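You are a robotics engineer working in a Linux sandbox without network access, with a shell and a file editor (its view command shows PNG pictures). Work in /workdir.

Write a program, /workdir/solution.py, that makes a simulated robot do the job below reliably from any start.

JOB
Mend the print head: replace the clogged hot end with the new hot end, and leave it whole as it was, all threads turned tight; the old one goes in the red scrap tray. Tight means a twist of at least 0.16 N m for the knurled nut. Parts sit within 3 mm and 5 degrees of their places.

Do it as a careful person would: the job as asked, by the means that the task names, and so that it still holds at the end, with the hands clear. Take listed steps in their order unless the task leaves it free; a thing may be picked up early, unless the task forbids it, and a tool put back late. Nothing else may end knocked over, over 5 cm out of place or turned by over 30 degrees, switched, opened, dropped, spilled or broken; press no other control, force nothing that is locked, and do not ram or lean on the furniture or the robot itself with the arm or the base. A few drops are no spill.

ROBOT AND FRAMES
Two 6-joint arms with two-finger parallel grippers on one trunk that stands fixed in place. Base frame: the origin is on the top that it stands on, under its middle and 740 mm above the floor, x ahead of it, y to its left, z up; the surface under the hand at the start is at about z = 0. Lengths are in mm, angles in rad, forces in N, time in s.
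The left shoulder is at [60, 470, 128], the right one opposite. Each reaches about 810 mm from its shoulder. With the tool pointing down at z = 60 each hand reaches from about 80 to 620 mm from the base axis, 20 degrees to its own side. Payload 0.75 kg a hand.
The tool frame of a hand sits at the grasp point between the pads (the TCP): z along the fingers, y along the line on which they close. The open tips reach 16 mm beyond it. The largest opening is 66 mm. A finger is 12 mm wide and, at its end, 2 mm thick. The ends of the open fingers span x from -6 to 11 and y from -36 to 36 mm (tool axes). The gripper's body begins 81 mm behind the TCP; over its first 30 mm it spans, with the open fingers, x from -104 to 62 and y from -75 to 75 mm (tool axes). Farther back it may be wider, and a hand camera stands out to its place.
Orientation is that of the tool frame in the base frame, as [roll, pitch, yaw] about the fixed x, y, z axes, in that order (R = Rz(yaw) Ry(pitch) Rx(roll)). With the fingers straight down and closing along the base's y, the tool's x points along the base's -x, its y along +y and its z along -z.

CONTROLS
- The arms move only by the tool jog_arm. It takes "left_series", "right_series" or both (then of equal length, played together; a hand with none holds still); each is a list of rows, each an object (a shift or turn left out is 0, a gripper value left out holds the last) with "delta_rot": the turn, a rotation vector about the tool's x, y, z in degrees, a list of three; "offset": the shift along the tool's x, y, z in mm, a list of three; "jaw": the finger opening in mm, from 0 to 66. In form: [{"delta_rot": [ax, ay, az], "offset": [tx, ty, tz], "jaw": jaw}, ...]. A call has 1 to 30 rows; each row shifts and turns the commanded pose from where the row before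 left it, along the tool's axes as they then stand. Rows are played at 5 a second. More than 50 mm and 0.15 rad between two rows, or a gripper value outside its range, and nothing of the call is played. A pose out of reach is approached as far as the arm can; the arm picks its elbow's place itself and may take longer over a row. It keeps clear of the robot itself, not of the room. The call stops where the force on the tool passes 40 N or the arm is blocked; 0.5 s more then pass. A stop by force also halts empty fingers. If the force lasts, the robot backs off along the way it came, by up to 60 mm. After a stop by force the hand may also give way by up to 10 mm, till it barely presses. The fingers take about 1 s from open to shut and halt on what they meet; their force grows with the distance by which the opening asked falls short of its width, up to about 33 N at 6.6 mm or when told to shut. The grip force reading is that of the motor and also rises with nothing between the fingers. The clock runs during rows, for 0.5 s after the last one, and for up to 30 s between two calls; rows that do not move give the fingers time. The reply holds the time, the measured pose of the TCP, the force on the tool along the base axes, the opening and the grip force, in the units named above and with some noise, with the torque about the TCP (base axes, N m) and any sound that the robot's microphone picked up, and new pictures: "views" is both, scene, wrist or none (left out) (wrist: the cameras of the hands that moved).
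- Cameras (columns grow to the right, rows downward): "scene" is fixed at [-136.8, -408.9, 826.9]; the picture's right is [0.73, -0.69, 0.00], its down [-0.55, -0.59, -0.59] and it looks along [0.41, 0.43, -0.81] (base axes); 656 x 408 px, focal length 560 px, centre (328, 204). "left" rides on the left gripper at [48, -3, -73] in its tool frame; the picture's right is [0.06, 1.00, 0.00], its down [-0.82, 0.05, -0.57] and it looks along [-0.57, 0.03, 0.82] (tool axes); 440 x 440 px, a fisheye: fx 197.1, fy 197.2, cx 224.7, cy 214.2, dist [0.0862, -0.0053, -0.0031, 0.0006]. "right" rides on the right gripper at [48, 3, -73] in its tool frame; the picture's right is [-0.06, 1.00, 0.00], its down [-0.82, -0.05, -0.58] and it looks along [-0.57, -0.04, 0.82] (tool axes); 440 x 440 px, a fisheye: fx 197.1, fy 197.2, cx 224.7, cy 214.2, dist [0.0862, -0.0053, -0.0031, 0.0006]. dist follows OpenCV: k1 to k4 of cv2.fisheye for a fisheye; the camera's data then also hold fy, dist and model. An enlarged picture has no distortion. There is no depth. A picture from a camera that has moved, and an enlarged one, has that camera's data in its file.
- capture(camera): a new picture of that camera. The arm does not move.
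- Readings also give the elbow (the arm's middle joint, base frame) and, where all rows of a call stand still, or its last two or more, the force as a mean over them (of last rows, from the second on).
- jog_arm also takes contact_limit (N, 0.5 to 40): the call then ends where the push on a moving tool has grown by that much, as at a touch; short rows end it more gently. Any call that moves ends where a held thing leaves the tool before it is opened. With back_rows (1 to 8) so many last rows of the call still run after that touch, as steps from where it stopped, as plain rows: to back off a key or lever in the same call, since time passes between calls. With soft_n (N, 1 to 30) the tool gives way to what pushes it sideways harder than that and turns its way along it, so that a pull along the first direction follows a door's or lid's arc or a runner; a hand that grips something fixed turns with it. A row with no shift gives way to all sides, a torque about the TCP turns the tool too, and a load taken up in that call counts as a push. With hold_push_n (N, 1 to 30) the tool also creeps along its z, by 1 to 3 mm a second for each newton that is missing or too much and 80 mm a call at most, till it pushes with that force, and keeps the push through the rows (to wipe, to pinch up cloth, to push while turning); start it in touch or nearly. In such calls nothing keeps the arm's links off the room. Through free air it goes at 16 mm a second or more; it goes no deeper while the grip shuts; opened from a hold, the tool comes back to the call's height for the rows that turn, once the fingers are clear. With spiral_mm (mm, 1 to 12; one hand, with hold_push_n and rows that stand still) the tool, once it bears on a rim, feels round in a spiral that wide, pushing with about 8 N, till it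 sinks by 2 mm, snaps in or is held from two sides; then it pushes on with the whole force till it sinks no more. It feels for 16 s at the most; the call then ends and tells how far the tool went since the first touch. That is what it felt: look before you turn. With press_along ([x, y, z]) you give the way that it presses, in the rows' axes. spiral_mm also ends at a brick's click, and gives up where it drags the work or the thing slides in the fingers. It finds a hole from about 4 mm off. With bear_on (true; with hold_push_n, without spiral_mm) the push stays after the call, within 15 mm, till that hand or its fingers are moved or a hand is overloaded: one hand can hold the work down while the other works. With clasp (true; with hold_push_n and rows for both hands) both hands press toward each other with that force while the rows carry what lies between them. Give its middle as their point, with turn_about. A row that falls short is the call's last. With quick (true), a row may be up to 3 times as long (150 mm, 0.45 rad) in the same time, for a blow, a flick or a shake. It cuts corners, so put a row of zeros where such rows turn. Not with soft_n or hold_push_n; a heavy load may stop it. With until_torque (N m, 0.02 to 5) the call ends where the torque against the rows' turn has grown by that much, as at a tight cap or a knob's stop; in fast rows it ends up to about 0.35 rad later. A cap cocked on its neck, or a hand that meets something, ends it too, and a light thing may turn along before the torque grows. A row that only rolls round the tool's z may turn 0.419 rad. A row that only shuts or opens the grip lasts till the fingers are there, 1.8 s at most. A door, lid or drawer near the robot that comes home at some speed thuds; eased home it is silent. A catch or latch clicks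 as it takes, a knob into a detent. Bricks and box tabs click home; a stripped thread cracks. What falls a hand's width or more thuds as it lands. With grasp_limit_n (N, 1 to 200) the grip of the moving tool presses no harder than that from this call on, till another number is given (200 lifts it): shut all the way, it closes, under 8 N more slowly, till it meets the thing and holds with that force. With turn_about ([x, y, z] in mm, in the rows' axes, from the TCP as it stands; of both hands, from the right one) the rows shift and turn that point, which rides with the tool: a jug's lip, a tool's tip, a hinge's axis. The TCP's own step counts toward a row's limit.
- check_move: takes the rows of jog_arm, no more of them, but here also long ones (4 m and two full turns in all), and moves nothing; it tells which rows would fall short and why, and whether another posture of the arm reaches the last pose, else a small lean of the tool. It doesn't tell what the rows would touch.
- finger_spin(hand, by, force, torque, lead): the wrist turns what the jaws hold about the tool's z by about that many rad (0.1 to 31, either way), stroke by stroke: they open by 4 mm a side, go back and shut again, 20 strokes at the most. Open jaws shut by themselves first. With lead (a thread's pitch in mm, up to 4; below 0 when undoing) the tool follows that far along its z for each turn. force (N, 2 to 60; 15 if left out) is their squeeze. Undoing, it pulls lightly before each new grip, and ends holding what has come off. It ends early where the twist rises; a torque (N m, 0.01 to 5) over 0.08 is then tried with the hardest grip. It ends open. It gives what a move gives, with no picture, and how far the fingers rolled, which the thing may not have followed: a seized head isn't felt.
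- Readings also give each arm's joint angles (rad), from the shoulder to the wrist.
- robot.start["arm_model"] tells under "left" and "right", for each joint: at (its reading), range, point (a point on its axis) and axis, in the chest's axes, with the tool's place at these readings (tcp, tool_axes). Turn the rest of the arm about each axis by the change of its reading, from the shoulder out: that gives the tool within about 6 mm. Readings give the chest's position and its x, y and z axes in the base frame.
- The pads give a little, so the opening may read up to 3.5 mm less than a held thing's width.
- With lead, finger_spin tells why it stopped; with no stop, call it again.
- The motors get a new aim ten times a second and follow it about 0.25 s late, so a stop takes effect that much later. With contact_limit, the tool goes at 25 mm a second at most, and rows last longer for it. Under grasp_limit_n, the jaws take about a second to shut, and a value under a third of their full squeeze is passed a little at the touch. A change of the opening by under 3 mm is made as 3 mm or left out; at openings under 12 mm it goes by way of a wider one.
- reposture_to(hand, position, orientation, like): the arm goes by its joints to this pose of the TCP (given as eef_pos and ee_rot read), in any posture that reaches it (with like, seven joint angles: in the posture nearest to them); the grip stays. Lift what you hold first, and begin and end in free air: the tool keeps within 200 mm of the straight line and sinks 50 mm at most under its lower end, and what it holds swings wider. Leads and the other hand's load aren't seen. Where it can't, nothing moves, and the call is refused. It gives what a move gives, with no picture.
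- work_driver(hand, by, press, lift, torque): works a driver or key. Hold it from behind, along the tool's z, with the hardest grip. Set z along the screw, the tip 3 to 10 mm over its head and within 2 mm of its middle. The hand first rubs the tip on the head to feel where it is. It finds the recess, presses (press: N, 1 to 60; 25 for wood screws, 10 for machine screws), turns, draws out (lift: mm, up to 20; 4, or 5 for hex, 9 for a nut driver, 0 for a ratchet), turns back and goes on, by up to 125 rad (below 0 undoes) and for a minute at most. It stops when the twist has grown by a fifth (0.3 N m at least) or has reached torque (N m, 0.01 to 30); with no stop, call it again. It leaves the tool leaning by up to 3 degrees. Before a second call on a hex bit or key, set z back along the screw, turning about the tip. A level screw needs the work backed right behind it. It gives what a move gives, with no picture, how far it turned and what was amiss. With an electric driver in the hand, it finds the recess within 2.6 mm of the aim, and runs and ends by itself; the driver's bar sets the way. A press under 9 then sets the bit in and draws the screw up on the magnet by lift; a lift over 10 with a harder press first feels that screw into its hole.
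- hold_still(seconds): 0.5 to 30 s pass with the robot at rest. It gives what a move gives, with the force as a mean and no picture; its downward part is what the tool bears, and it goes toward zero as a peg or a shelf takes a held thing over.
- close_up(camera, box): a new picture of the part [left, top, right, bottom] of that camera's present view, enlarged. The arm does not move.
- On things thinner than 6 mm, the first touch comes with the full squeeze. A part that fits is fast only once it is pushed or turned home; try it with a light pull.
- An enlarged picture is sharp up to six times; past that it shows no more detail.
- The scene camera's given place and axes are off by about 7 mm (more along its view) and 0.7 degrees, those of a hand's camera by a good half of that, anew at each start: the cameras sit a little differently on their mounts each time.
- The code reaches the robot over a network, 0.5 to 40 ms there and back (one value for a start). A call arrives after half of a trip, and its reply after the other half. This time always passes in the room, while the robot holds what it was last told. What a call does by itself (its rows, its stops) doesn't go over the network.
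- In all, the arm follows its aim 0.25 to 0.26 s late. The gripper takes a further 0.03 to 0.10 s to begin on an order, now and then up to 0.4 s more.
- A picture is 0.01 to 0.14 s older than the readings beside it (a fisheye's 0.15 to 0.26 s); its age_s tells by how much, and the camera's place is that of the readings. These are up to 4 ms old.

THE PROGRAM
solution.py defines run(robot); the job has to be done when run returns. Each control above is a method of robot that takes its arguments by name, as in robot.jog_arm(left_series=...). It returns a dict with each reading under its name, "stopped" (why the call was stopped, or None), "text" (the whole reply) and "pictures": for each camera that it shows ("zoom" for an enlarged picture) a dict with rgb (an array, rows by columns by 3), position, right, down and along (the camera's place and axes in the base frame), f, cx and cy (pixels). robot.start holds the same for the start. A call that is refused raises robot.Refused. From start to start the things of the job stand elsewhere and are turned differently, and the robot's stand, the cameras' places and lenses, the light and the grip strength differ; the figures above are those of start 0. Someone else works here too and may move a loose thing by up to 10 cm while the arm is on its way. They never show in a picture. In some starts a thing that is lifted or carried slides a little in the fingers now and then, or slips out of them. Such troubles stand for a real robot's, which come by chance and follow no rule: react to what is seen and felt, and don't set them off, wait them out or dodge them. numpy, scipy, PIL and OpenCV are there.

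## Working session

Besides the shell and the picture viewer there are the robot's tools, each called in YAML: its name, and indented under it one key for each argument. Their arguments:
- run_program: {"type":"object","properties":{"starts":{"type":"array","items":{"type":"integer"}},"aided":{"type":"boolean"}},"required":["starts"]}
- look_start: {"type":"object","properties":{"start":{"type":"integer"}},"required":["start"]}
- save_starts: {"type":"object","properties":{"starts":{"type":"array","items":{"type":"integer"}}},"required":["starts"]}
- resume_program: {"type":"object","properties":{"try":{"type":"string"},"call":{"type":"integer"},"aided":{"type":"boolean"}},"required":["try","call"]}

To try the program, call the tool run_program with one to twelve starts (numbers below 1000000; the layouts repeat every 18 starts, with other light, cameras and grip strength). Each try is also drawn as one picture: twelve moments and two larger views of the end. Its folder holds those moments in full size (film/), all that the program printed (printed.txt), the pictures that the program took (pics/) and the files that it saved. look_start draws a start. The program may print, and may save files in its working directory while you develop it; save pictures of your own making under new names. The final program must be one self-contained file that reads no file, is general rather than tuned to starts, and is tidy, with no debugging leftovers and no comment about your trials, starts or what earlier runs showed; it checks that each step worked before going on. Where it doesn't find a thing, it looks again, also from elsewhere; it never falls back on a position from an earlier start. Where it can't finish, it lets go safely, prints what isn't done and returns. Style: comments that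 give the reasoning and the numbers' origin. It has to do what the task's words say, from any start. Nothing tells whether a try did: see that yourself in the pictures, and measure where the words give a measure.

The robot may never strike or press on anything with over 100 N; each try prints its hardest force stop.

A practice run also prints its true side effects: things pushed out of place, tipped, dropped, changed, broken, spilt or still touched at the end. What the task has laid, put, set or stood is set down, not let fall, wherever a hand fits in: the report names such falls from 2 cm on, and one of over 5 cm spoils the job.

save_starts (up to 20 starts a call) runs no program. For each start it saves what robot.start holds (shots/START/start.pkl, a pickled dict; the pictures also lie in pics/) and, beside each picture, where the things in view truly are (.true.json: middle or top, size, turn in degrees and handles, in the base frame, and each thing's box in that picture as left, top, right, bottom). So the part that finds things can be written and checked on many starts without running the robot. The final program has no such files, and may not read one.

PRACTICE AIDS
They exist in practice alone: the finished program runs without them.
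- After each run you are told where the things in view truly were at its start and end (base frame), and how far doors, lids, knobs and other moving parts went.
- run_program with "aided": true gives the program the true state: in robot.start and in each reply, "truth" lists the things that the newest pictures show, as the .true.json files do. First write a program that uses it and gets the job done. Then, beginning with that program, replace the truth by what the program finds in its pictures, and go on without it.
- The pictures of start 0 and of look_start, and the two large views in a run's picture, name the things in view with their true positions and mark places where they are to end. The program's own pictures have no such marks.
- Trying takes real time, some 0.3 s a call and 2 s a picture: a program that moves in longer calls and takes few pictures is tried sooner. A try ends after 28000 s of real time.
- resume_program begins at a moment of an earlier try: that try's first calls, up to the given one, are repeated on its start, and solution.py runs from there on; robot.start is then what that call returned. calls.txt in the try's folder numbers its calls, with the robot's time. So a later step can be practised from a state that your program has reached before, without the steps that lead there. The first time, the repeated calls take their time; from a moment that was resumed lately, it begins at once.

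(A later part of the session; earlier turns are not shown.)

```bash
cd /workdir && cat src/i_job.py
```

```text
# ---------------------------------------------------------------------------
# The job, in the order of the leaflet.
# ---------------------------------------------------------------------------


class Job(Hands):
    # Strokes run between these angles of the last joint, whose range is 175.
    SWING = 150
    LEAD = PITCH * 2 * SWING / 360
    # Where to try a part that didn't go in: as measured anew, then to all sides.
    TRIES = [shift(x, y) for x, y in ((0, 0), (0, 0), (1.2, 0), (-1.2, 0), (0, 1.2), (0, -1.2))]
    TIGHT = 0.16

    # -- turning a nut

    def grip_nut(self, nut, degrees, ahead=0.5):
        """Lets go of a nut on its stud, rolls the hand to an angle and grips anew,
        with the nut some way ahead of the roll axis, toward the pads' middle."""
        arm = self.right
        grasp = Grasp(inv(nut.place) @ self.roll_pose(nut.place @ shift(z=22), degrees) @ shift(-ahead), 24, 36)
        if np.linalg.norm(gap(arm.tool, nut.place @ grasp.tool)[:3]) < 10:
            arm.jaws(grasp.opening)
            arm.roll(degrees)
            log('   drift', (arm.tool @ inv(grasp.tool))[:3, 3] - nut.place[:3, 3])
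            arm.settle(nut.place @ grasp.tool, (0, 0, 10), 1.2, 1.5, tries=4)
        elif not self.approach(arm, nut, grasp):
            raise Trouble("the fingers don't get round a nut")
        arm.relax()
        if abs(arm.jaws(0) - grasp.width) > 2.5:
            nut.place = None
            raise Trouble("a nut is not between the fingers")
        return grasp

    def stuck(self, arm, pull):
        """Whether what the fingers hold stays down while the aim rises by pull mm.
        Friction takes up some 5 mm of that, or 9 after a push; the rest pulls with
        under 10 N, half of what makes the fingers slip."""
        aim, height = arm.aim, arm.tool[2, 3]
        arm.play([shift(z=pull) @ aim], rest=3)
        log('   rise %.1f F %.1f' % (arm.tool[2, 3] - height, arm.force[2]))
        if arm.tool[2, 3] - height > 2.5:
            return False
        arm.play([aim])
        return True

    def twist_now(self):
        """The reading of the right hand's twist, in the sense of tightening."""
        return -self.right.torque @ self.right.tool[:3, 2]

    def unscrew(self, nut):
        """Strokes until the nut comes up; twice as many as its thread should take at most."""
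        arm, top = self.right, self.bench.seat(nut)[2, 3] + THREAD
        for _ in range(16):
            grasp = self.grip_nut(nut, self.SWING)
            arm.roll(-self.SWING)
            if not self.stuck(arm, 10):
                nut.place = arm.tool @ inv(grasp.tool)
                nut.started = False
                self.take(arm, nut, grasp)
                arm.go(shift(z=15) @ arm.tool, speed=40)
                return arm
            nut.place = shift(z=min(self.LEAD, top - nut.place[2, 3])) @ nut.place
        raise Trouble("a nut doesn't come off")

    def start_nut(self, nut):
        """Presses a nut on its stud, gives it a stroke and tries it with a pull.
        The stud's cone draws in a nut that is up to 2 mm off; one that is farther
        off would roll down beside it."""
        arm, stud = self.get(nut), self.bench.seat(nut)

        def on_stud(seat):
            log('   off stud', (inv(seat) @ arm.tool @ nut.grip)[:3, 3])
            return np.hypot(*(inv(seat) @ arm.tool @ nut.grip)[:2, 3]) < 2

        for miss in self.TRIES:
            way = heading((self.roll_pose(stud, -self.SWING) @ nut.grip)[:3, 0])
            seat = shift(*(stud @ miss)[:3, 3]) @ turn("z", way)
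            self.line_up(arm, seat, 24, THREAD + 4, (0, 0, 0))
            arm.press(self.hold_over(arm, seat, THREAD - 3.5))
            if not on_stud(seat):
                continue
            cocked = arm.roll(self.SWING, until_torque=0.12)
            if cocked:
                arm.roll(-self.SWING - 15)
            elif on_stud(seat) and self.stuck(arm, 15):
                nut.place = nut.last_place = stud @ shift(z=THREAD - self.LEAD)
                nut.started, arm.held = True, None
                return
        raise Trouble("a nut doesn't take its thread")

    def run_down(self, nut):
        """Strokes until the nut bears: near the end of its thread, or twice in a row."""
        arm, bottom, bore = self.right, self.bench.seat(nut)[2, 3], False
        for _ in range(16):
            self.grip_nut(nut, -self.SWING)
            arm.roll(-self.SWING + 2, rest=0)
            bears = arm.roll(self.SWING, until_torque=0.12)
            done = (np.degrees(arm.q[5]) + self.SWING) / 360 * PITCH
            nut.place = shift(z=-min(done, nut.place[2, 3] - bottom)) @ nut.place
            log('   stroke', bears, 'left %.2f twist %.3f' % (nut.place[2, 3] - bottom, self.twist_now()))
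            if bears and (bore or nut.place[2, 3] < bottom + 1.5):
                return
            bore = bears
        nut.started = False
        raise Trouble("a nut doesn't come down on the extruder")

    def tighten(self, nut):
        """Pulls of 30 degrees with the hardest grip. The fingers slip at about
        0.25 N m, like a clutch, and a longer slip would walk them off the nut.
        The twist is what the wrist reads beyond its own friction."""
        arm, twists = self.right, []

        def pull():
            readings = []
            for angle in range(-10, 16, 5):
                arm.roll(angle, rest=2)
                readings.append(self.twist_now())
            log('   pull', np.array(readings), arm.opening)
            return np.array(readings)

        arm.jaws(35)
        arm.roll(-15)
        friction = np.median(pull())
        for _ in range(5):
            self.grip_nut(nut, -15, ahead=2)
            twists.append(np.median(pull()[-3:]) - friction)
            if len(twists) > 1 and min(twists[-2:]) > 1.2 * self.TIGHT:
                break
        arm.jaws(35)
        arm.go(shift(z=30) @ arm.tool)
        if max(twists) < self.TIGHT:
            raise Trouble("a nut took only %.2f N m" % max(twists))
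        print("nut tightened to %.2f N m" % max(twists))

    # -- putting a part into its seat

    def hold_over(self, arm, place, height):
        """The tool pose that holds the part at a height over a place."""
        return place @ shift(z=height) @ inv(arm.held.grip)

    def line_up(self, arm, seat, high, low, point):
        """Measures head and grip with the part well over its seat, then brings
        it down and sets the point of it that enters first over its hole."""
        self.travel(arm, self.hold_over(arm, seat, high), speed=120)
        if not (self.bench.sight_head(arm) and self.check_grip(arm)):
            raise Trouble("the %s is not to be made out over its seat" % arm.held.name)
        point = apply(arm.held.grip, point)
        arm.settle(self.hold_over(arm, seat, high), point, 1.2, 2.5, tries=3)
        arm.go(self.hold_over(arm, seat, low + 1), rest=3, contact_limit=18)
        self.bench.sight_head(arm)
        arm.settle(self.hold_over(arm, seat, low), point)

    def sink(self, arm, seat, low):
        """Lets the part down in five stages and returns the height that it has got
        to. One that stays behind is moved round in a circle under the arm's push."""
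        def height():
            return (arm.tool @ arm.held.grip)[2, 3] - seat[2, 3]

        for stage in np.linspace(low, -3, 6)[1:]:
            arm.press(self.hold_over(arm, seat, stage))
            log('   sink %.1f: %.1f' % (stage, height()), arm.force)
            if height() > stage + 4.5:
                circle = [shift(3 * np.cos(a), 3 * np.sin(a)) @ arm.aim for a in np.linspace(0, 2 * np.pi, 13)]
                arm.play(circle + [arm.aim], rest=3)
                if height() > stage + 4.5:
                    break
        return height()

    def insert(self, arm, seat, high, low, point):
        """A part that is held 5 degrees askew binds part way in, and would bind
        worse if pulled; from 15 mm down it is let go, and its guide sets it straight."""
        thing = arm.held
        for miss in self.TRIES:
            self.line_up(arm, seat @ miss, high, low, point)
            height = self.sink(arm, seat @ miss, low)
            if height < 15:
                if height > 1.5:
                    arm.press(self.hold_over(arm, seat @ miss, height))
                self.release(arm, self.HOVER)
                thing.place = self.bench.seat(thing)
                return
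        raise Trouble("the %s doesn't go into its seat" % thing.name)

    def inspect(self, thing):
        self.look_at_seat(thing)
        if not self.bench.seated(thing):
            raise Trouble("the %s doesn't sit in its place" % thing.name)

    # -- getting a part into a hand, wherever and however it lies

    def in_tray_places(self, arm, grasp=None):
        """Where a hand can lay the clogged hot end in the tray: lengthwise if it can,
        and a little toward its nozzle, which leaves room for fingers at its neck."""
        old, tray = self.bench.old, self.bench.tray
        places = (old.lying(tray.place @ turn("z", way + end) @ shift(x, y, 4), 0, old.RESTS[0][1])
                  for x, y in ((-7, 0), (0, 0), (-7, 12), (-7, -12)) for way in (0, 15, -15, 30, -30, 45, -45) for end in (0, 180))
        return (place for place in places if self.fits(arm, old, place, grasp))

    def wanted(self, thing, quarters):
        """The grasps and arms that serve a loose part next: to bring it a quarter
        turn nearer to the right way up, or else to where it belongs."""
        arms = list(self.arms.values())
        if quarters:
            return thing.laying(quarters - 1), arms
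        if thing is self.bench.old:
            upright = min(thing.laying(0), key=lambda g: g.cost)
            return thing.laying(0), [arm for arm in arms if first(self.in_tray_places(arm, upright)) is not None]
        if thing is self.bench.new:
            return thing.TO_SEAT, arms
        seat = self.bench.seat(thing)
        return [g for g in thing.TO_SEAT if thing.ROUND or self.posture(self.right, seat @ g.tool) is not None], [self.right]

    def parking(self, arm, thing, now, quarters, handy, grasp=None):
        """Places where a hand can lay a part so many quarter turns from the right way
        up, turned as little as may be from its pose now. At a handy one, the grasp
        that serves it next has 6 mm of room; only every fifth is tested for that."""
        grip, wanted = thing.grip_for(grasp), handy and self.wanted(thing, quarters)
        for rest in (rest for count, rest in thing.RESTS if count == quarters and slant(rest @ inv(grip)) < 62):
            ways = sorted(range(0, 360, 30), key=lambda way: np.linalg.norm(gap(now, turn("z", way) @ rest)[3:]))
            for spot, way in list(itertools.product(self.bench.free_spots(0.8 * thing.radius), ways))[::5 if handy else 1]:
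                place = thing.lying(spot, way, rest)
                if self.fits(arm, thing, place, grasp) and (not handy or self.choose(thing, place, *wanted, 6, 12)):
                    yield place

    def put_down(self, arm):
        """Lays the held part on the table, as near the right way up as the grip allows."""
        thing = arm.held
        self.lay(arm, lambda: (place for kind in itertools.product(range(3), (True, False))
                               for place in self.parking(arm, thing, arm.tool @ thing.grip, *kind)))

    def way_round(self, thing):
        """An arm and grasp with which a part that can't be gripped as it is wanted can
        be laid down better: turned toward the right way up, or at least elsewhere."""
        quarters = thing.rest_at(thing.place)[0]
        for after in range(max(quarters - 1, 0), 3):
            choices = [self.choose(thing, thing.place, thing.laying(after), [arm]) for arm in self.arms.values()]
            for handy in (True, False):
                able = [arm for arm, grasp in filter(None, choices)
                        if first(self.parking(arm, thing, thing.place, after, handy, grasp)) is not None]
                if able:
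                    return self.choose(thing, thing.place, thing.laying(after), able)
        thing.place, self.failed = None, []
        raise Unreachable("there is no room to grip the %s" % thing.name)

    def get(self, thing):
        """Returns an arm that holds a part as its next step needs it."""
        for _ in range(10):
            if self.holder(thing):
                self.put_down(self.holder(thing))
            self.locate(thing)
            if not self.bench.guided(thing):
                choice = thing.rest_at(thing.place)[0] == 0 and self.choose(thing, thing.place, *self.wanted(thing, 0))
            elif thing in self.bench.nuts:
                return self.unscrew(thing)
            else:
                choice = self.right, thing.FROM_SEAT
            if not choice:
                self.pick(thing, *self.way_round(thing))
            elif self.pick(thing, *choice):
                return choice[0]
        raise Trouble("the %s can't be gripped" % thing.name)

    # -- the steps; each can be taken up again from wherever it broke off

    def put_aside(self, thing):
        self.put_down(self.holder(thing) or self.get(thing))

    def take_off_nut(self, nut):
        """The best place for the extruder, which needs far more room, is kept free."""
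        bench, extruder = self.bench, self.bench.extruder
        bench.kept = []
        place = first(self.parking(self.right, extruder, bench.head, 0, False, extruder.FROM_SEAT))
        bench.kept = [] if place is None else [([rod("grey", 56, (0, 40))], place)]
        self.put_aside(nut)
        bench.kept = []

    def in_tray(self):
        bench = self.bench
        if bench.old.place is None:
            return False
        inside = apply(inv(bench.tray.place) @ bench.old.place, bench.old.points)
        return bool(np.all(np.abs(inside[:, :2]) < (66, 51)) and inside[:, 2].min() < 12)

    def scrap_old(self):
        bench, old = self.bench, self.bench.old
        self.locate(bench.tray)
        self.locate(old)
        if not self.in_tray():
            arm = self.holder(old)
            if arm is None or first(self.in_tray_places(arm)) is None:
                arm = self.get(old)
            self.lay(arm, lambda: self.in_tray_places(arm), bench.tray)
        if not self.in_tray():
            raise Trouble("the clogged hot end is not in the tray")

    def fit_hot_end(self):
        bench, new = self.bench, self.bench.new
        self.locate(new)
        if not bench.seated(new):
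            arm = self.get(new)
            self.check_grip(arm)
            # The hand comes from its own side, with that stud between its fingers.
            seat = bench.seat(new) @ turn("z", 90 if arm is self.right else -90)
            self.travel(arm, self.hold_over(arm, seat @ shift(-80), 42), speed=120)
            bench.sight_head(arm)
            self.check_grip(arm)
            # The nozzle meets the deck at a height of 59, the fins at 30.
            self.insert(arm, seat, 75, 33, (0, 0, -30))
        self.inspect(new)

    def fit_extruder(self):
        extruder = self.bench.extruder
        self.locate(extruder)
        if not self.bench.seated(extruder):
            # It meets the studs at a height of 40, the hot end's neck at 17.
            self.insert(self.get(extruder), self.bench.seat(extruder), 56, 43, (0, 0, 0))
        self.inspect(extruder)

    def fit_nut(self, nut):
        self.locate(nut)
        if not (nut.started and self.bench.guided(nut)):
            self.start_nut(nut)
        self.run_down(nut)
        self.tighten(nut)

    def check_all(self):
        for thing in [self.bench.extruder] + self.bench.nuts:
            self.inspect(thing)

    def steps(self):
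        nuts = self.bench.nuts
        return [("find the parts", self.survey),
                ("take off the first nut", lambda: self.take_off_nut(nuts[0])),
                ("take off the second nut", lambda: self.take_off_nut(nuts[1])),
                ("take off the extruder", lambda: self.put_aside(self.bench.extruder)),
                ("put the clogged hot end in the tray", self.scrap_old),
                ("fit the new hot end", self.fit_hot_end),
                ("put the extruder back", self.fit_extruder),
                ("screw on the first nut", lambda: self.fit_nut(nuts[0])),
                ("screw on the second nut", lambda: self.fit_nut(nuts[1])),
                ("check the print head", self.check_all)]

    def back_off(self):
        """Frees the working hand after trouble: a load is lifted, empty fingers
        open and draw back the way they came."""
        arm = self.working
        if arm is None or self.bench.room(apply(arm.tool, self.outline(arm))) > 15:
            return
        try:
            if arm.held:
                arm.go(shift(z=25) @ arm.tool, speed=40, contact_limit=18)
            else:
                arm.jaws(min(arm.opening + 12, 66))
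                arm.go(arm.tool @ shift(z=-40), contact_limit=18)
        except Trouble as trouble:
            print("while backing off:", trouble)

    def attempt(self, step):
        self.failed = []
        for _ in range(6):
            try:
                step()
                return True
            except Trouble as trouble:
                print("trying again:", trouble)
                self.back_off()
        return False

    def leave(self):
        """Sets down what a hand still holds and takes both off the work."""
        for arm in self.arms.values():
            self.attempt(lambda: arm.held and self.put_down(arm))
        self.attempt(lambda: self.working and self.rest(self.working))

    def work(self, begin_at=0):
        steps = self.steps()
        for number, (_, step) in list(enumerate(steps))[begin_at:]:
            if not self.attempt(step):
                print("not done: " + "; ".join(name for name, _ in steps[number:]))
                break
            checkpoint(self, 's%d' % (number + 1))
        else:
            print("the print head is mended")
        self.leave()
```

```bash
cd /workdir && cat src/h_hands.py
```

```text
# ---------------------------------------------------------------------------
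# Handling: ways through free air, finding, picking up and setting down.
# ---------------------------------------------------------------------------


def first(candidates):
    return next(iter(candidates), None)


def looking(x, y, z, yaw=0):
    """The tool pointing down at a place, with its camera looking toward yaw."""
    return shift(x, y, z) @ turn("z", yaw) @ DOWN


class Hands:
    HOVER = 70.0
    # Tool poses from which a wrist camera overlooks the work, best first; the
    # last two look back toward the trunk.
    LOOKOUTS = [("right", looking(200, -150, 260)), ("left", looking(210, 150, 260)), ("right", looking(270, -20, 240)),
                ("left", looking(300, 110, 250)), ("right", looking(150, -20, 240)), ("right", looking(260, -250, 240)),
                ("right", looking(170, -180, 240, 180)), ("left", looking(170, 180, 240, 180))]

    def __init__(self, robot):
        self.arms = {side: Arm(robot, side) for side in ("right", "left")}
        self.right = self.arms["right"]
        self.bench = Bench()
        self.working = None
        # Arm and tool pose of the grasps that have come to nothing.
        self.failed = []

    def holder(self, thing):
        return first(arm for arm in self.arms.values() if arm.held is thing)

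    # -- ways

    def outline(self, arm, opening=None):
        """Points on a hand and its load, in the tool frame."""
        points = hand_points(round(arm.opening if opening is None else opening))
        return np.vstack([points, apply(arm.held.grip, arm.held.points)]) if arm.held else points

    def ease(self, arm, q):
        """How far (mm) a posture is from a bad one: the upper arm at the wall,
        which is 525 mm to the right of the print head; the arm folded back over
        its own base; a wrist so straight that it can't follow rows."""
        wall = -565 if self.bench.head is None else self.bench.head[1, 3] - 525
        elbow = arm.chain.shoulder[1] + arm.chain.upper * np.sin(q[1]) * np.sin(q[0])
        return min(elbow - wall, 300 * (q[1] + 0.85), 300 * (q[4] - 0.2))

    def posture(self, arm, target):
        """The posture for a tool pose, with 30 mm of ease and 0.12 rad left in each joint."""
        return first(q for q in arm.chain.postures(target, 0.12) if self.ease(arm, q) > 30)

    def roll_pose(self, place, degrees):
        """The right tool pointing down at a place, with its last joint at an angle."""
        return looking(*place[:3, 3], heading(place[:2, 3] - self.right.chain.shoulder[:2]) - degrees)

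    def clear(self, points, floor=15):
        """Whether some points stay over a floor, 15 mm from everything, and 25 mm
        from the trunk, whose place is less well known."""
        return points[:, 2].min() > floor and self.bench.room(points) > 15 and self.bench.off_trunk(points) > 25

    def column(self, arm, q):
        """A posture and those straight above it, 20 mm apart, while they are easy."""
        foot, postures = arm.true_at(q), [q]
        for rise in np.arange(20, 360 - foot[2, 3], 20):
            try:
                above = arm.joints_for(shift(z=rise) @ foot, postures[-1])
            except Unreachable:
                break
            if self.ease(arm, above) < min(20, self.ease(arm, q)) or np.abs(above - postures[-1]).max() > 0.3:
                break
            postures.append(above)
        return postures

    def hubs(self, arm, ends):
        """Postures to pass through: over the print head, where there is room to
        roll, and over the ends of a way, but well out from the trunk."""
        places = [arm.true_at(q)[:2, 3] for q in ends]
        places = [(max(x, 200), y) for x, y in places] + ([] if self.bench.head is None else [self.bench.head[:2, 3]])
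        found = [self.posture(arm, looking(x, y, z)) for x, y in places for z in (130, 200, 270)]
        return [np.r_[q[:5], end[5]] for q in found if q is not None for end in ends]

    def route(self, arm, goal, free):
        """The quickest chain of postures to goal, if any: straight up, across by turning
        the joints evenly, and straight down. A link is only tested once it is on
        the quickest chain that is left."""
        up, down = self.column(arm, arm.q), self.column(arm, goal)[::-1]
        nodes = np.array(up + self.hubs(arm, [arm.q, goal]) + down)
        cost = 0.3 + np.linalg.norm((nodes[:, None] - nodes) * [2, 2, 2, 1, 1, 1], axis=2)
        blocked = [not free(q) for q in nodes]
        cost[blocked] = cost[:, blocked] = 0
        passed = {(k, k + 1) for k in [*range(len(up) - 1), *range(len(nodes) - len(down), len(nodes) - 1)]}
        for link in passed:
            cost[link] = 0.1
        while True:
            before, chain = dijkstra(cost, indices=0, return_predecessors=True)[1], [len(nodes) - 1]
            if before[-1] < 0:
                return None
            while chain[0]:
                chain.insert(0, before[chain[0]])
            for a, b in zip(chain, chain[1:]):
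                if (a, b) not in passed and not all(map(free, arm.arc(nodes[a], nodes[b], 100))):
                    cost[a, b] = 0
                    break
                passed.add((a, b))
            else:
                return list(nodes[chain])

    def travel(self, arm, target, jaw=None, speed=150):
        """Takes a hand to target; the other hand makes room."""
        if self.working not in (None, arm):
            self.rest(self.working)
        self.working = arm
        goal = self.posture(arm, target)
        if goal is None:
            raise Unreachable("a pose is out of the %s arm's reach" % arm.side)
        goal, points = arm.joints_for(target, goal), self.outline(arm, max(arm.opening, jaw or 0))
        ease = min(15, self.ease(arm, arm.q) - 3, self.ease(arm, goal) - 3)

        def free(q):
            return self.ease(arm, q) > ease and self.clear(apply(arm.true_at(q), points), floor)

        # A lost part may stand anywhere, even on the print head; the hand then keeps as high as it can.
        lost = any(t.place is None and t.last_place is not None and not self.holder(t) for t in self.bench.things)
        for floor in (STUD_TOP + 15, 90, 50, 15) if lost else (15,):
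            chain = self.route(arm, goal, free)
            if chain:
                break
        else:
            raise Unreachable("the %s arm finds no free way" % arm.side)
        way = [q for a, b in zip(chain, chain[1:]) for q in arm.arc(a, b, speed)]
        # The fingers open only once they are clear.
        clear = next((k for k, q in enumerate(way) if jaw is None or free(q)), 0)
        if clear:
            arm.follow(way[:clear])
        arm.follow(way[clear:], jaw, rest=2)

    def rest(self, arm):
        """Takes an arm off the work, to above the leaflets and to its own side."""
        self.working = None
        self.travel(arm, looking(380, np.sign(arm.chain.shoulder[1]) * 420, 320), speed=200)
        self.working = None

    # -- finding

    def look_from(self, side, tool):
        arm = self.arms[side]
        self.travel(arm, tool, jaw=None if arm.held else 66, speed=200)
        if not arm.calibrated:
            arm.calibrate()
        return arm, arm.picture()

    def find_head(self, arm, view):
        bench, fits = self.bench, []
        seats = [shift(0, side * STUD, DECK + 33) for side in (1, -1)]
        whole = FRAME + placed(EXTRUDER, shift(z=DECK)) + placed(NUT, seats[0]) + placed(NUT, seats[1])
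        for guess in head_guesses(view, arm.camera):
            fits.append(fit(view, whole, inv(arm.camera) @ guess, spread(8, 4), [arm.in_the_way()], search=9))
        found = max(fits, key=lambda f: f.share, default=None)
        if found is None or found.share < 0.7:
            return False
        # The picture tells how the camera is tilted; with that known, the
        # head's place is taken anew and the arm's base is put back on its own.
        bench.head = levelled(arm.camera @ found.place)
        arm.learn(bench.head, found)
        bench.head = levelled(inv(twist(arm.state[12:18] * [1, 1, 0, 0, 0, 1])) @ bench.head)
        arm.state[[12, 13, 17]] = 0
        for thing in bench.nuts + [bench.extruder, bench.old]:
            thing.place = bench.seat(thing)
        return True

    def survey(self):
        """Finds the print head, the tray, the new hot end and the leaflet."""
        bench, sides, found = self.bench, set(), False
        self.rest(self.arms["left"])
        for side, tool in self.LOOKOUTS:
            arm, view = self.look_from(side, tool)
            if bench.head is None and not self.find_head(arm, view):
                continue
            bench.sight_head(arm, view)
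            bench.sight_head(arm)
            for thing in (bench.tray, bench.new):
                if thing.place is None:
                    bench.spot(arm, view, thing)
            bench.chart(arm, view)
            sides.add(side)
            found = self.right.calibrated and bench.tray.place is not None and bench.new.place is not None
            if found and len(sides) == 2 and self.arms["left"].calibrated:
                break
        if not found:
            raise Trouble("the print head, the scrap tray or the new hot end is not to be seen")
        bench.find_leaflet()
        bench.to_kit = bench.to_clutter

    def look_at_seat(self, thing):
        """Looks down on the print head, from up to three sides, until a part is
        seen right down in its seat; one that is higher up in its guide is noted too."""
        bench, arm, seen = self.bench, self.right, False
        for way in (0, 40, -40):
            self.travel(arm, self.roll_pose(bench.head @ shift(z=190), way), jaw=66)
            bench.sight_head(arm)
            seen |= bench.seen_in_guide(arm, thing)
            if seen and bench.seated(thing):
                break
        if not seen:
            thing.place = None

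    def views_of(self, thing, place, height):
        """Up to two lookouts at a height over a thing, from different sides."""
        x, y, z = apply(place, thing.middle)
        found = {}
        for arm in sorted(self.arms.values(), key=lambda arm: arm is not self.working):
            for back, yaw in itertools.product((0, 80), (0, 90, -90, 180)):
                tool = looking(x, y, min(z + height, 260), yaw) @ shift(back)
                if self.posture(arm, tool) is not None and self.clear(apply(tool, self.outline(arm, 66))):
                    found.setdefault(yaw, (arm.side, tool))
        return list(found.values())[:2]

    def search(self, thing, side, tool):
        try:
            arm, view = self.look_from(side, tool)
        except Unreachable:
            return False
        self.bench.sight_head(arm, view)
        if not self.bench.spot(arm, view, thing):
            return False
        self.bench.chart(arm, view)
        return True

    def locate(self, thing):
        """Finds a lost thing: in its guide if it was last over that, then from above
        where it was last, then from all lookouts. A look from close by has to bear
        it out, and tells better how it lies."""
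        if thing.place is not None or self.holder(thing):
            return
        if thing is not self.bench.tray and np.hypot(*gap(thing.last_place, self.bench.seat(thing))[:2]) < 30:
            self.look_at_seat(thing)
            if thing.place is not None:
                return
        for lookout in self.views_of(thing, thing.last_place, 210) + self.LOOKOUTS:
            if self.search(thing, *lookout):
                close = self.views_of(thing, thing.place, 100 + 1.5 * thing.radius)
                if not close or any(self.search(thing, *lookout) for lookout in close):
                    return
                thing.place = None
        raise Trouble("the %s is not to be seen" % thing.name)

    # -- picking up

    def way_in(self, arm, thing, place, grasp):
        """The least room that a hand has on its way to a grasp; none if the arm
        doesn't reach. Room at the trunk counts a third, since its place is less
        well known."""
        ways = [place @ grasp.tool @ shift(z=-back) for back in (0, 15, 35, self.HOVER)]
        low = over_table(ways[0], grasp.opening, thing.ground(place))
        if low < 0 or any(self.posture(arm, tool) is None for tool in ways[::3]):
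            return -np.inf
        points = np.vstack([apply(tool, hand_points(grasp.opening)) for tool in ways])
        return min(low, self.bench.room(points, [thing]), self.bench.off_trunk(points) / 3)

    def given_up(self, arm, tool):
        """Whether a grasp within 10 mm and 17 degrees of this one has failed twice."""
        return sum(other is arm and np.abs(gap(tried, tool) / spread(10, 17)).max() < 1 for other, tried in self.failed) > 1

    def choose(self, thing, place, grasps, arms, spare=2, count=None):
        """The arm and grasp with the most room (up to 8 mm) for their cost, among the
        count cheapest; None if no hand would pass with so many mm to spare."""
        most, choice = -np.inf, None
        for grasp in sorted((g for g in grasps if slant(place @ g.tool) < 80), key=lambda g: g.cost_at(place))[:count]:
            for arm in (arm for arm in arms if arm.calibrated):
                worth = (arm is self.working) - grasp.cost_at(place)
                if worth + 8 > most and not self.given_up(arm, place @ grasp.tool):
                    room = self.way_in(arm, thing, place, grasp)
                    if room > spare and worth + min(room, 8) > most:
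                        most, choice = worth + min(room, 8), (arm, grasp)
        return choice

    def see_again(self, arm, thing, grasp):
        """Whether a thing is still about where the open fingers are heading. One in
        its guide is placed by the print head."""
        bench, before = self.bench, thing.place
        if not (bench.sight_head(arm) if bench.guided(thing) else bench.confirm(arm, thing, before)):
            thing.place = None
            return False
        strayed = np.abs(apply(thing.place, thing.points) - apply(before, thing.points)).max()
        return strayed < 12 and (bench.guided(thing) or self.way_in(arm, thing, thing.place, grasp) > 0.5)

    def approach(self, arm, thing, grasp):
        """Brings the open fingers round a thing, looking at it twice on the way.
        False if it has moved or a finger touches something."""
        self.travel(arm, thing.place @ grasp.tool @ shift(z=-self.HOVER), jaw=grasp.opening)
        if not self.bench.guided(thing):
            self.bench.sight_head(arm, arm.picture())
        if not self.see_again(arm, thing, grasp):
            return False
        arm.go(thing.place @ grasp.tool @ shift(z=-22))
        if not self.see_again(arm, thing, grasp):
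            return False
        target = thing.place @ grasp.tool
        arm.settle(target @ shift(z=-22), PAD, 1.2, 2.5, tries=4)
        if not arm.go(target, contact_limit=18):
            arm.go(target @ shift(z=-30))
            return False
        arm.settle(target, PAD, 1.0, 1.0)
        return True

    def take(self, arm, thing, grasp):
        """Notes that the shut fingers hold a thing. They have centred it and
        turned it square to themselves; the rest is as it lay."""
        off = untwist(inv(arm.tool) @ thing.place @ grasp.tool) * [1, 0, 1, 0, 1, 0]
        thing.grip, thing.width = thing.squared(twist(off) @ inv(grasp.tool)), grasp.width
        thing.last_place, thing.place, arm.held = thing.place, None, thing

    def pick(self, thing, arm, grasp):
        """Grips a thing and lifts it clear; false if the fingers don't get it."""
        tried, height = [(arm, thing.place @ grasp.tool)], self.bench.height(thing, thing.place)
        try:
            there = self.approach(arm, thing, grasp)
        except Unreachable:
            self.failed += 2 * tried
            return False
        if there and abs(arm.jaws(0) - grasp.width) < 2.5:
            self.take(arm, thing, grasp)
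            lift = 30 if height is None else thing.FREE - height + 12
            if not arm.go(shift(z=lift) @ arm.tool, speed=40, contact_limit=25):
                raise Bumped("the %s is caught on something" % thing.name)
            return True
        if there:
            thing.place = None
            arm.jaws(grasp.opening)
            arm.go(arm.tool @ shift(z=-self.HOVER))
        self.failed += tried
        return False

    def check_grip(self, arm):
        """Measures how the held thing sits. It may have stayed, have slid along
        the pads, or have also turned about the line on which they close. One
        camera sees that turn poorly, so a freer fit has to be clearly better."""
        thing, pad = arm.held, shift(*PAD)
        solids, seen = placed(thing.solids, inv(pad) @ thing.grip), inv(arm.eye) @ pad
        view = arm.close_up(corners(solids, seen), margin=20)
        others = self.bench.seen_by(arm, [thing])
        fits = [(1.0, fit(view, solids, seen, spread(0.3, 0.3), others, reaches=(5, 3, 3))),
                (0.95, fit(view, solids, seen, spread((3, 0.3, 2), 0.5), others, search=30, reaches=(5, 3, 3)))]
        fits += [(0.8, fit(view, solids, seen @ turn("y", way), spread((3, 0.3, 3), (0.5, 5, 0.5)), others, search=30))
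                 for way in (0, 10, -10)]
        found = max(fits, key=lambda pair: pair[0] * pair[1].merit)[1]
        if found.share < 0.45:
            return False
        thing.grip = arm.eye @ found.place @ inv(pad) @ thing.grip
        return True

    # -- setting down

    def release(self, arm, back=45):
        thing = arm.held
        thing.place = thing.last_place = arm.tool @ thing.grip
        arm.held, here = None, arm.tool
        arm.jaws(thing.width + 14)
        arm.go(here @ shift(z=-back))

    def fits(self, arm, thing, place, grasp=None):
        """Whether a hand can set a thing down at a place, as it holds it or in some
        grasp, and draw back, all 8 mm from other things and 25 mm from the trunk.
        The tray is measured just before it is used, so 4 mm will do there."""
        bench, grip = self.bench, thing.grip_for(grasp)
        tool, opening = place @ inv(grip), min(66, round((grasp or thing).width + 14))
        ways = [tool @ shift(z=-45)] + [shift(z=rise) @ tool for rise in (self.HOVER, 0, 25)]
        if over_table(tool, opening, thing.ground(place)) < 1 or any(self.posture(arm, way) is None for way in ways[:3]):
            return False
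        points = np.vstack([apply(way, hand_points(opening)) for way in ways] + [apply(way @ grip, thing.points) for way in ways[1:]])
        return (bench.off_trunk(points) > 25 and bench.room(points, [thing, bench.tray]) > 8
                and bench.room(points, [thing]) > (4 if thing is bench.old else 8))

    def lay(self, arm, places, tray=None):
        """Sets the held thing down on the first of some places (a function that
        lists them anew from the map) that is still free when the hand gets there."""
        thing, bench = arm.held, self.bench
        for _ in range(5):
            place = planned = first(places())
            if place is None:
                break
            self.travel(arm, shift(z=self.HOVER) @ place @ inv(thing.grip), speed=120)
            view = arm.picture()
            if tray:
                within = inv(tray.place) @ place
                if not (bench.confirm(arm, tray, tray.place, 0.65) or bench.spot(arm, view, tray)):
                    tray.place = None
                    raise Moved("the scrap tray has gone")
                place = tray.place @ within
            bench.chart(arm, view)
            self.check_grip(arm)
            if np.linalg.norm(gap(planned, place)[:3]) > 15 or not self.fits(arm, thing, place):
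                continue
            tool = place @ inv(thing.grip)
            arm.go(shift(z=10) @ tool)
            arm.settle(shift(z=10) @ tool, PAD, 2.0, 1.5, tries=3)
            # The arm is soft: it has touched down once it stays behind its aim.
            for depth in (2, 5, 8, 11):
                arm.press(shift(z=-depth) @ tool)
                if arm.tool[2, 3] > tool[2, 3] - depth + 1.5:
                    break
            self.release(arm)
            if not bench.confirm(arm, thing, thing.place):
                thing.place = None
            return self.locate(thing)
        raise Trouble("there is no free place for the %s" % thing.name)
```

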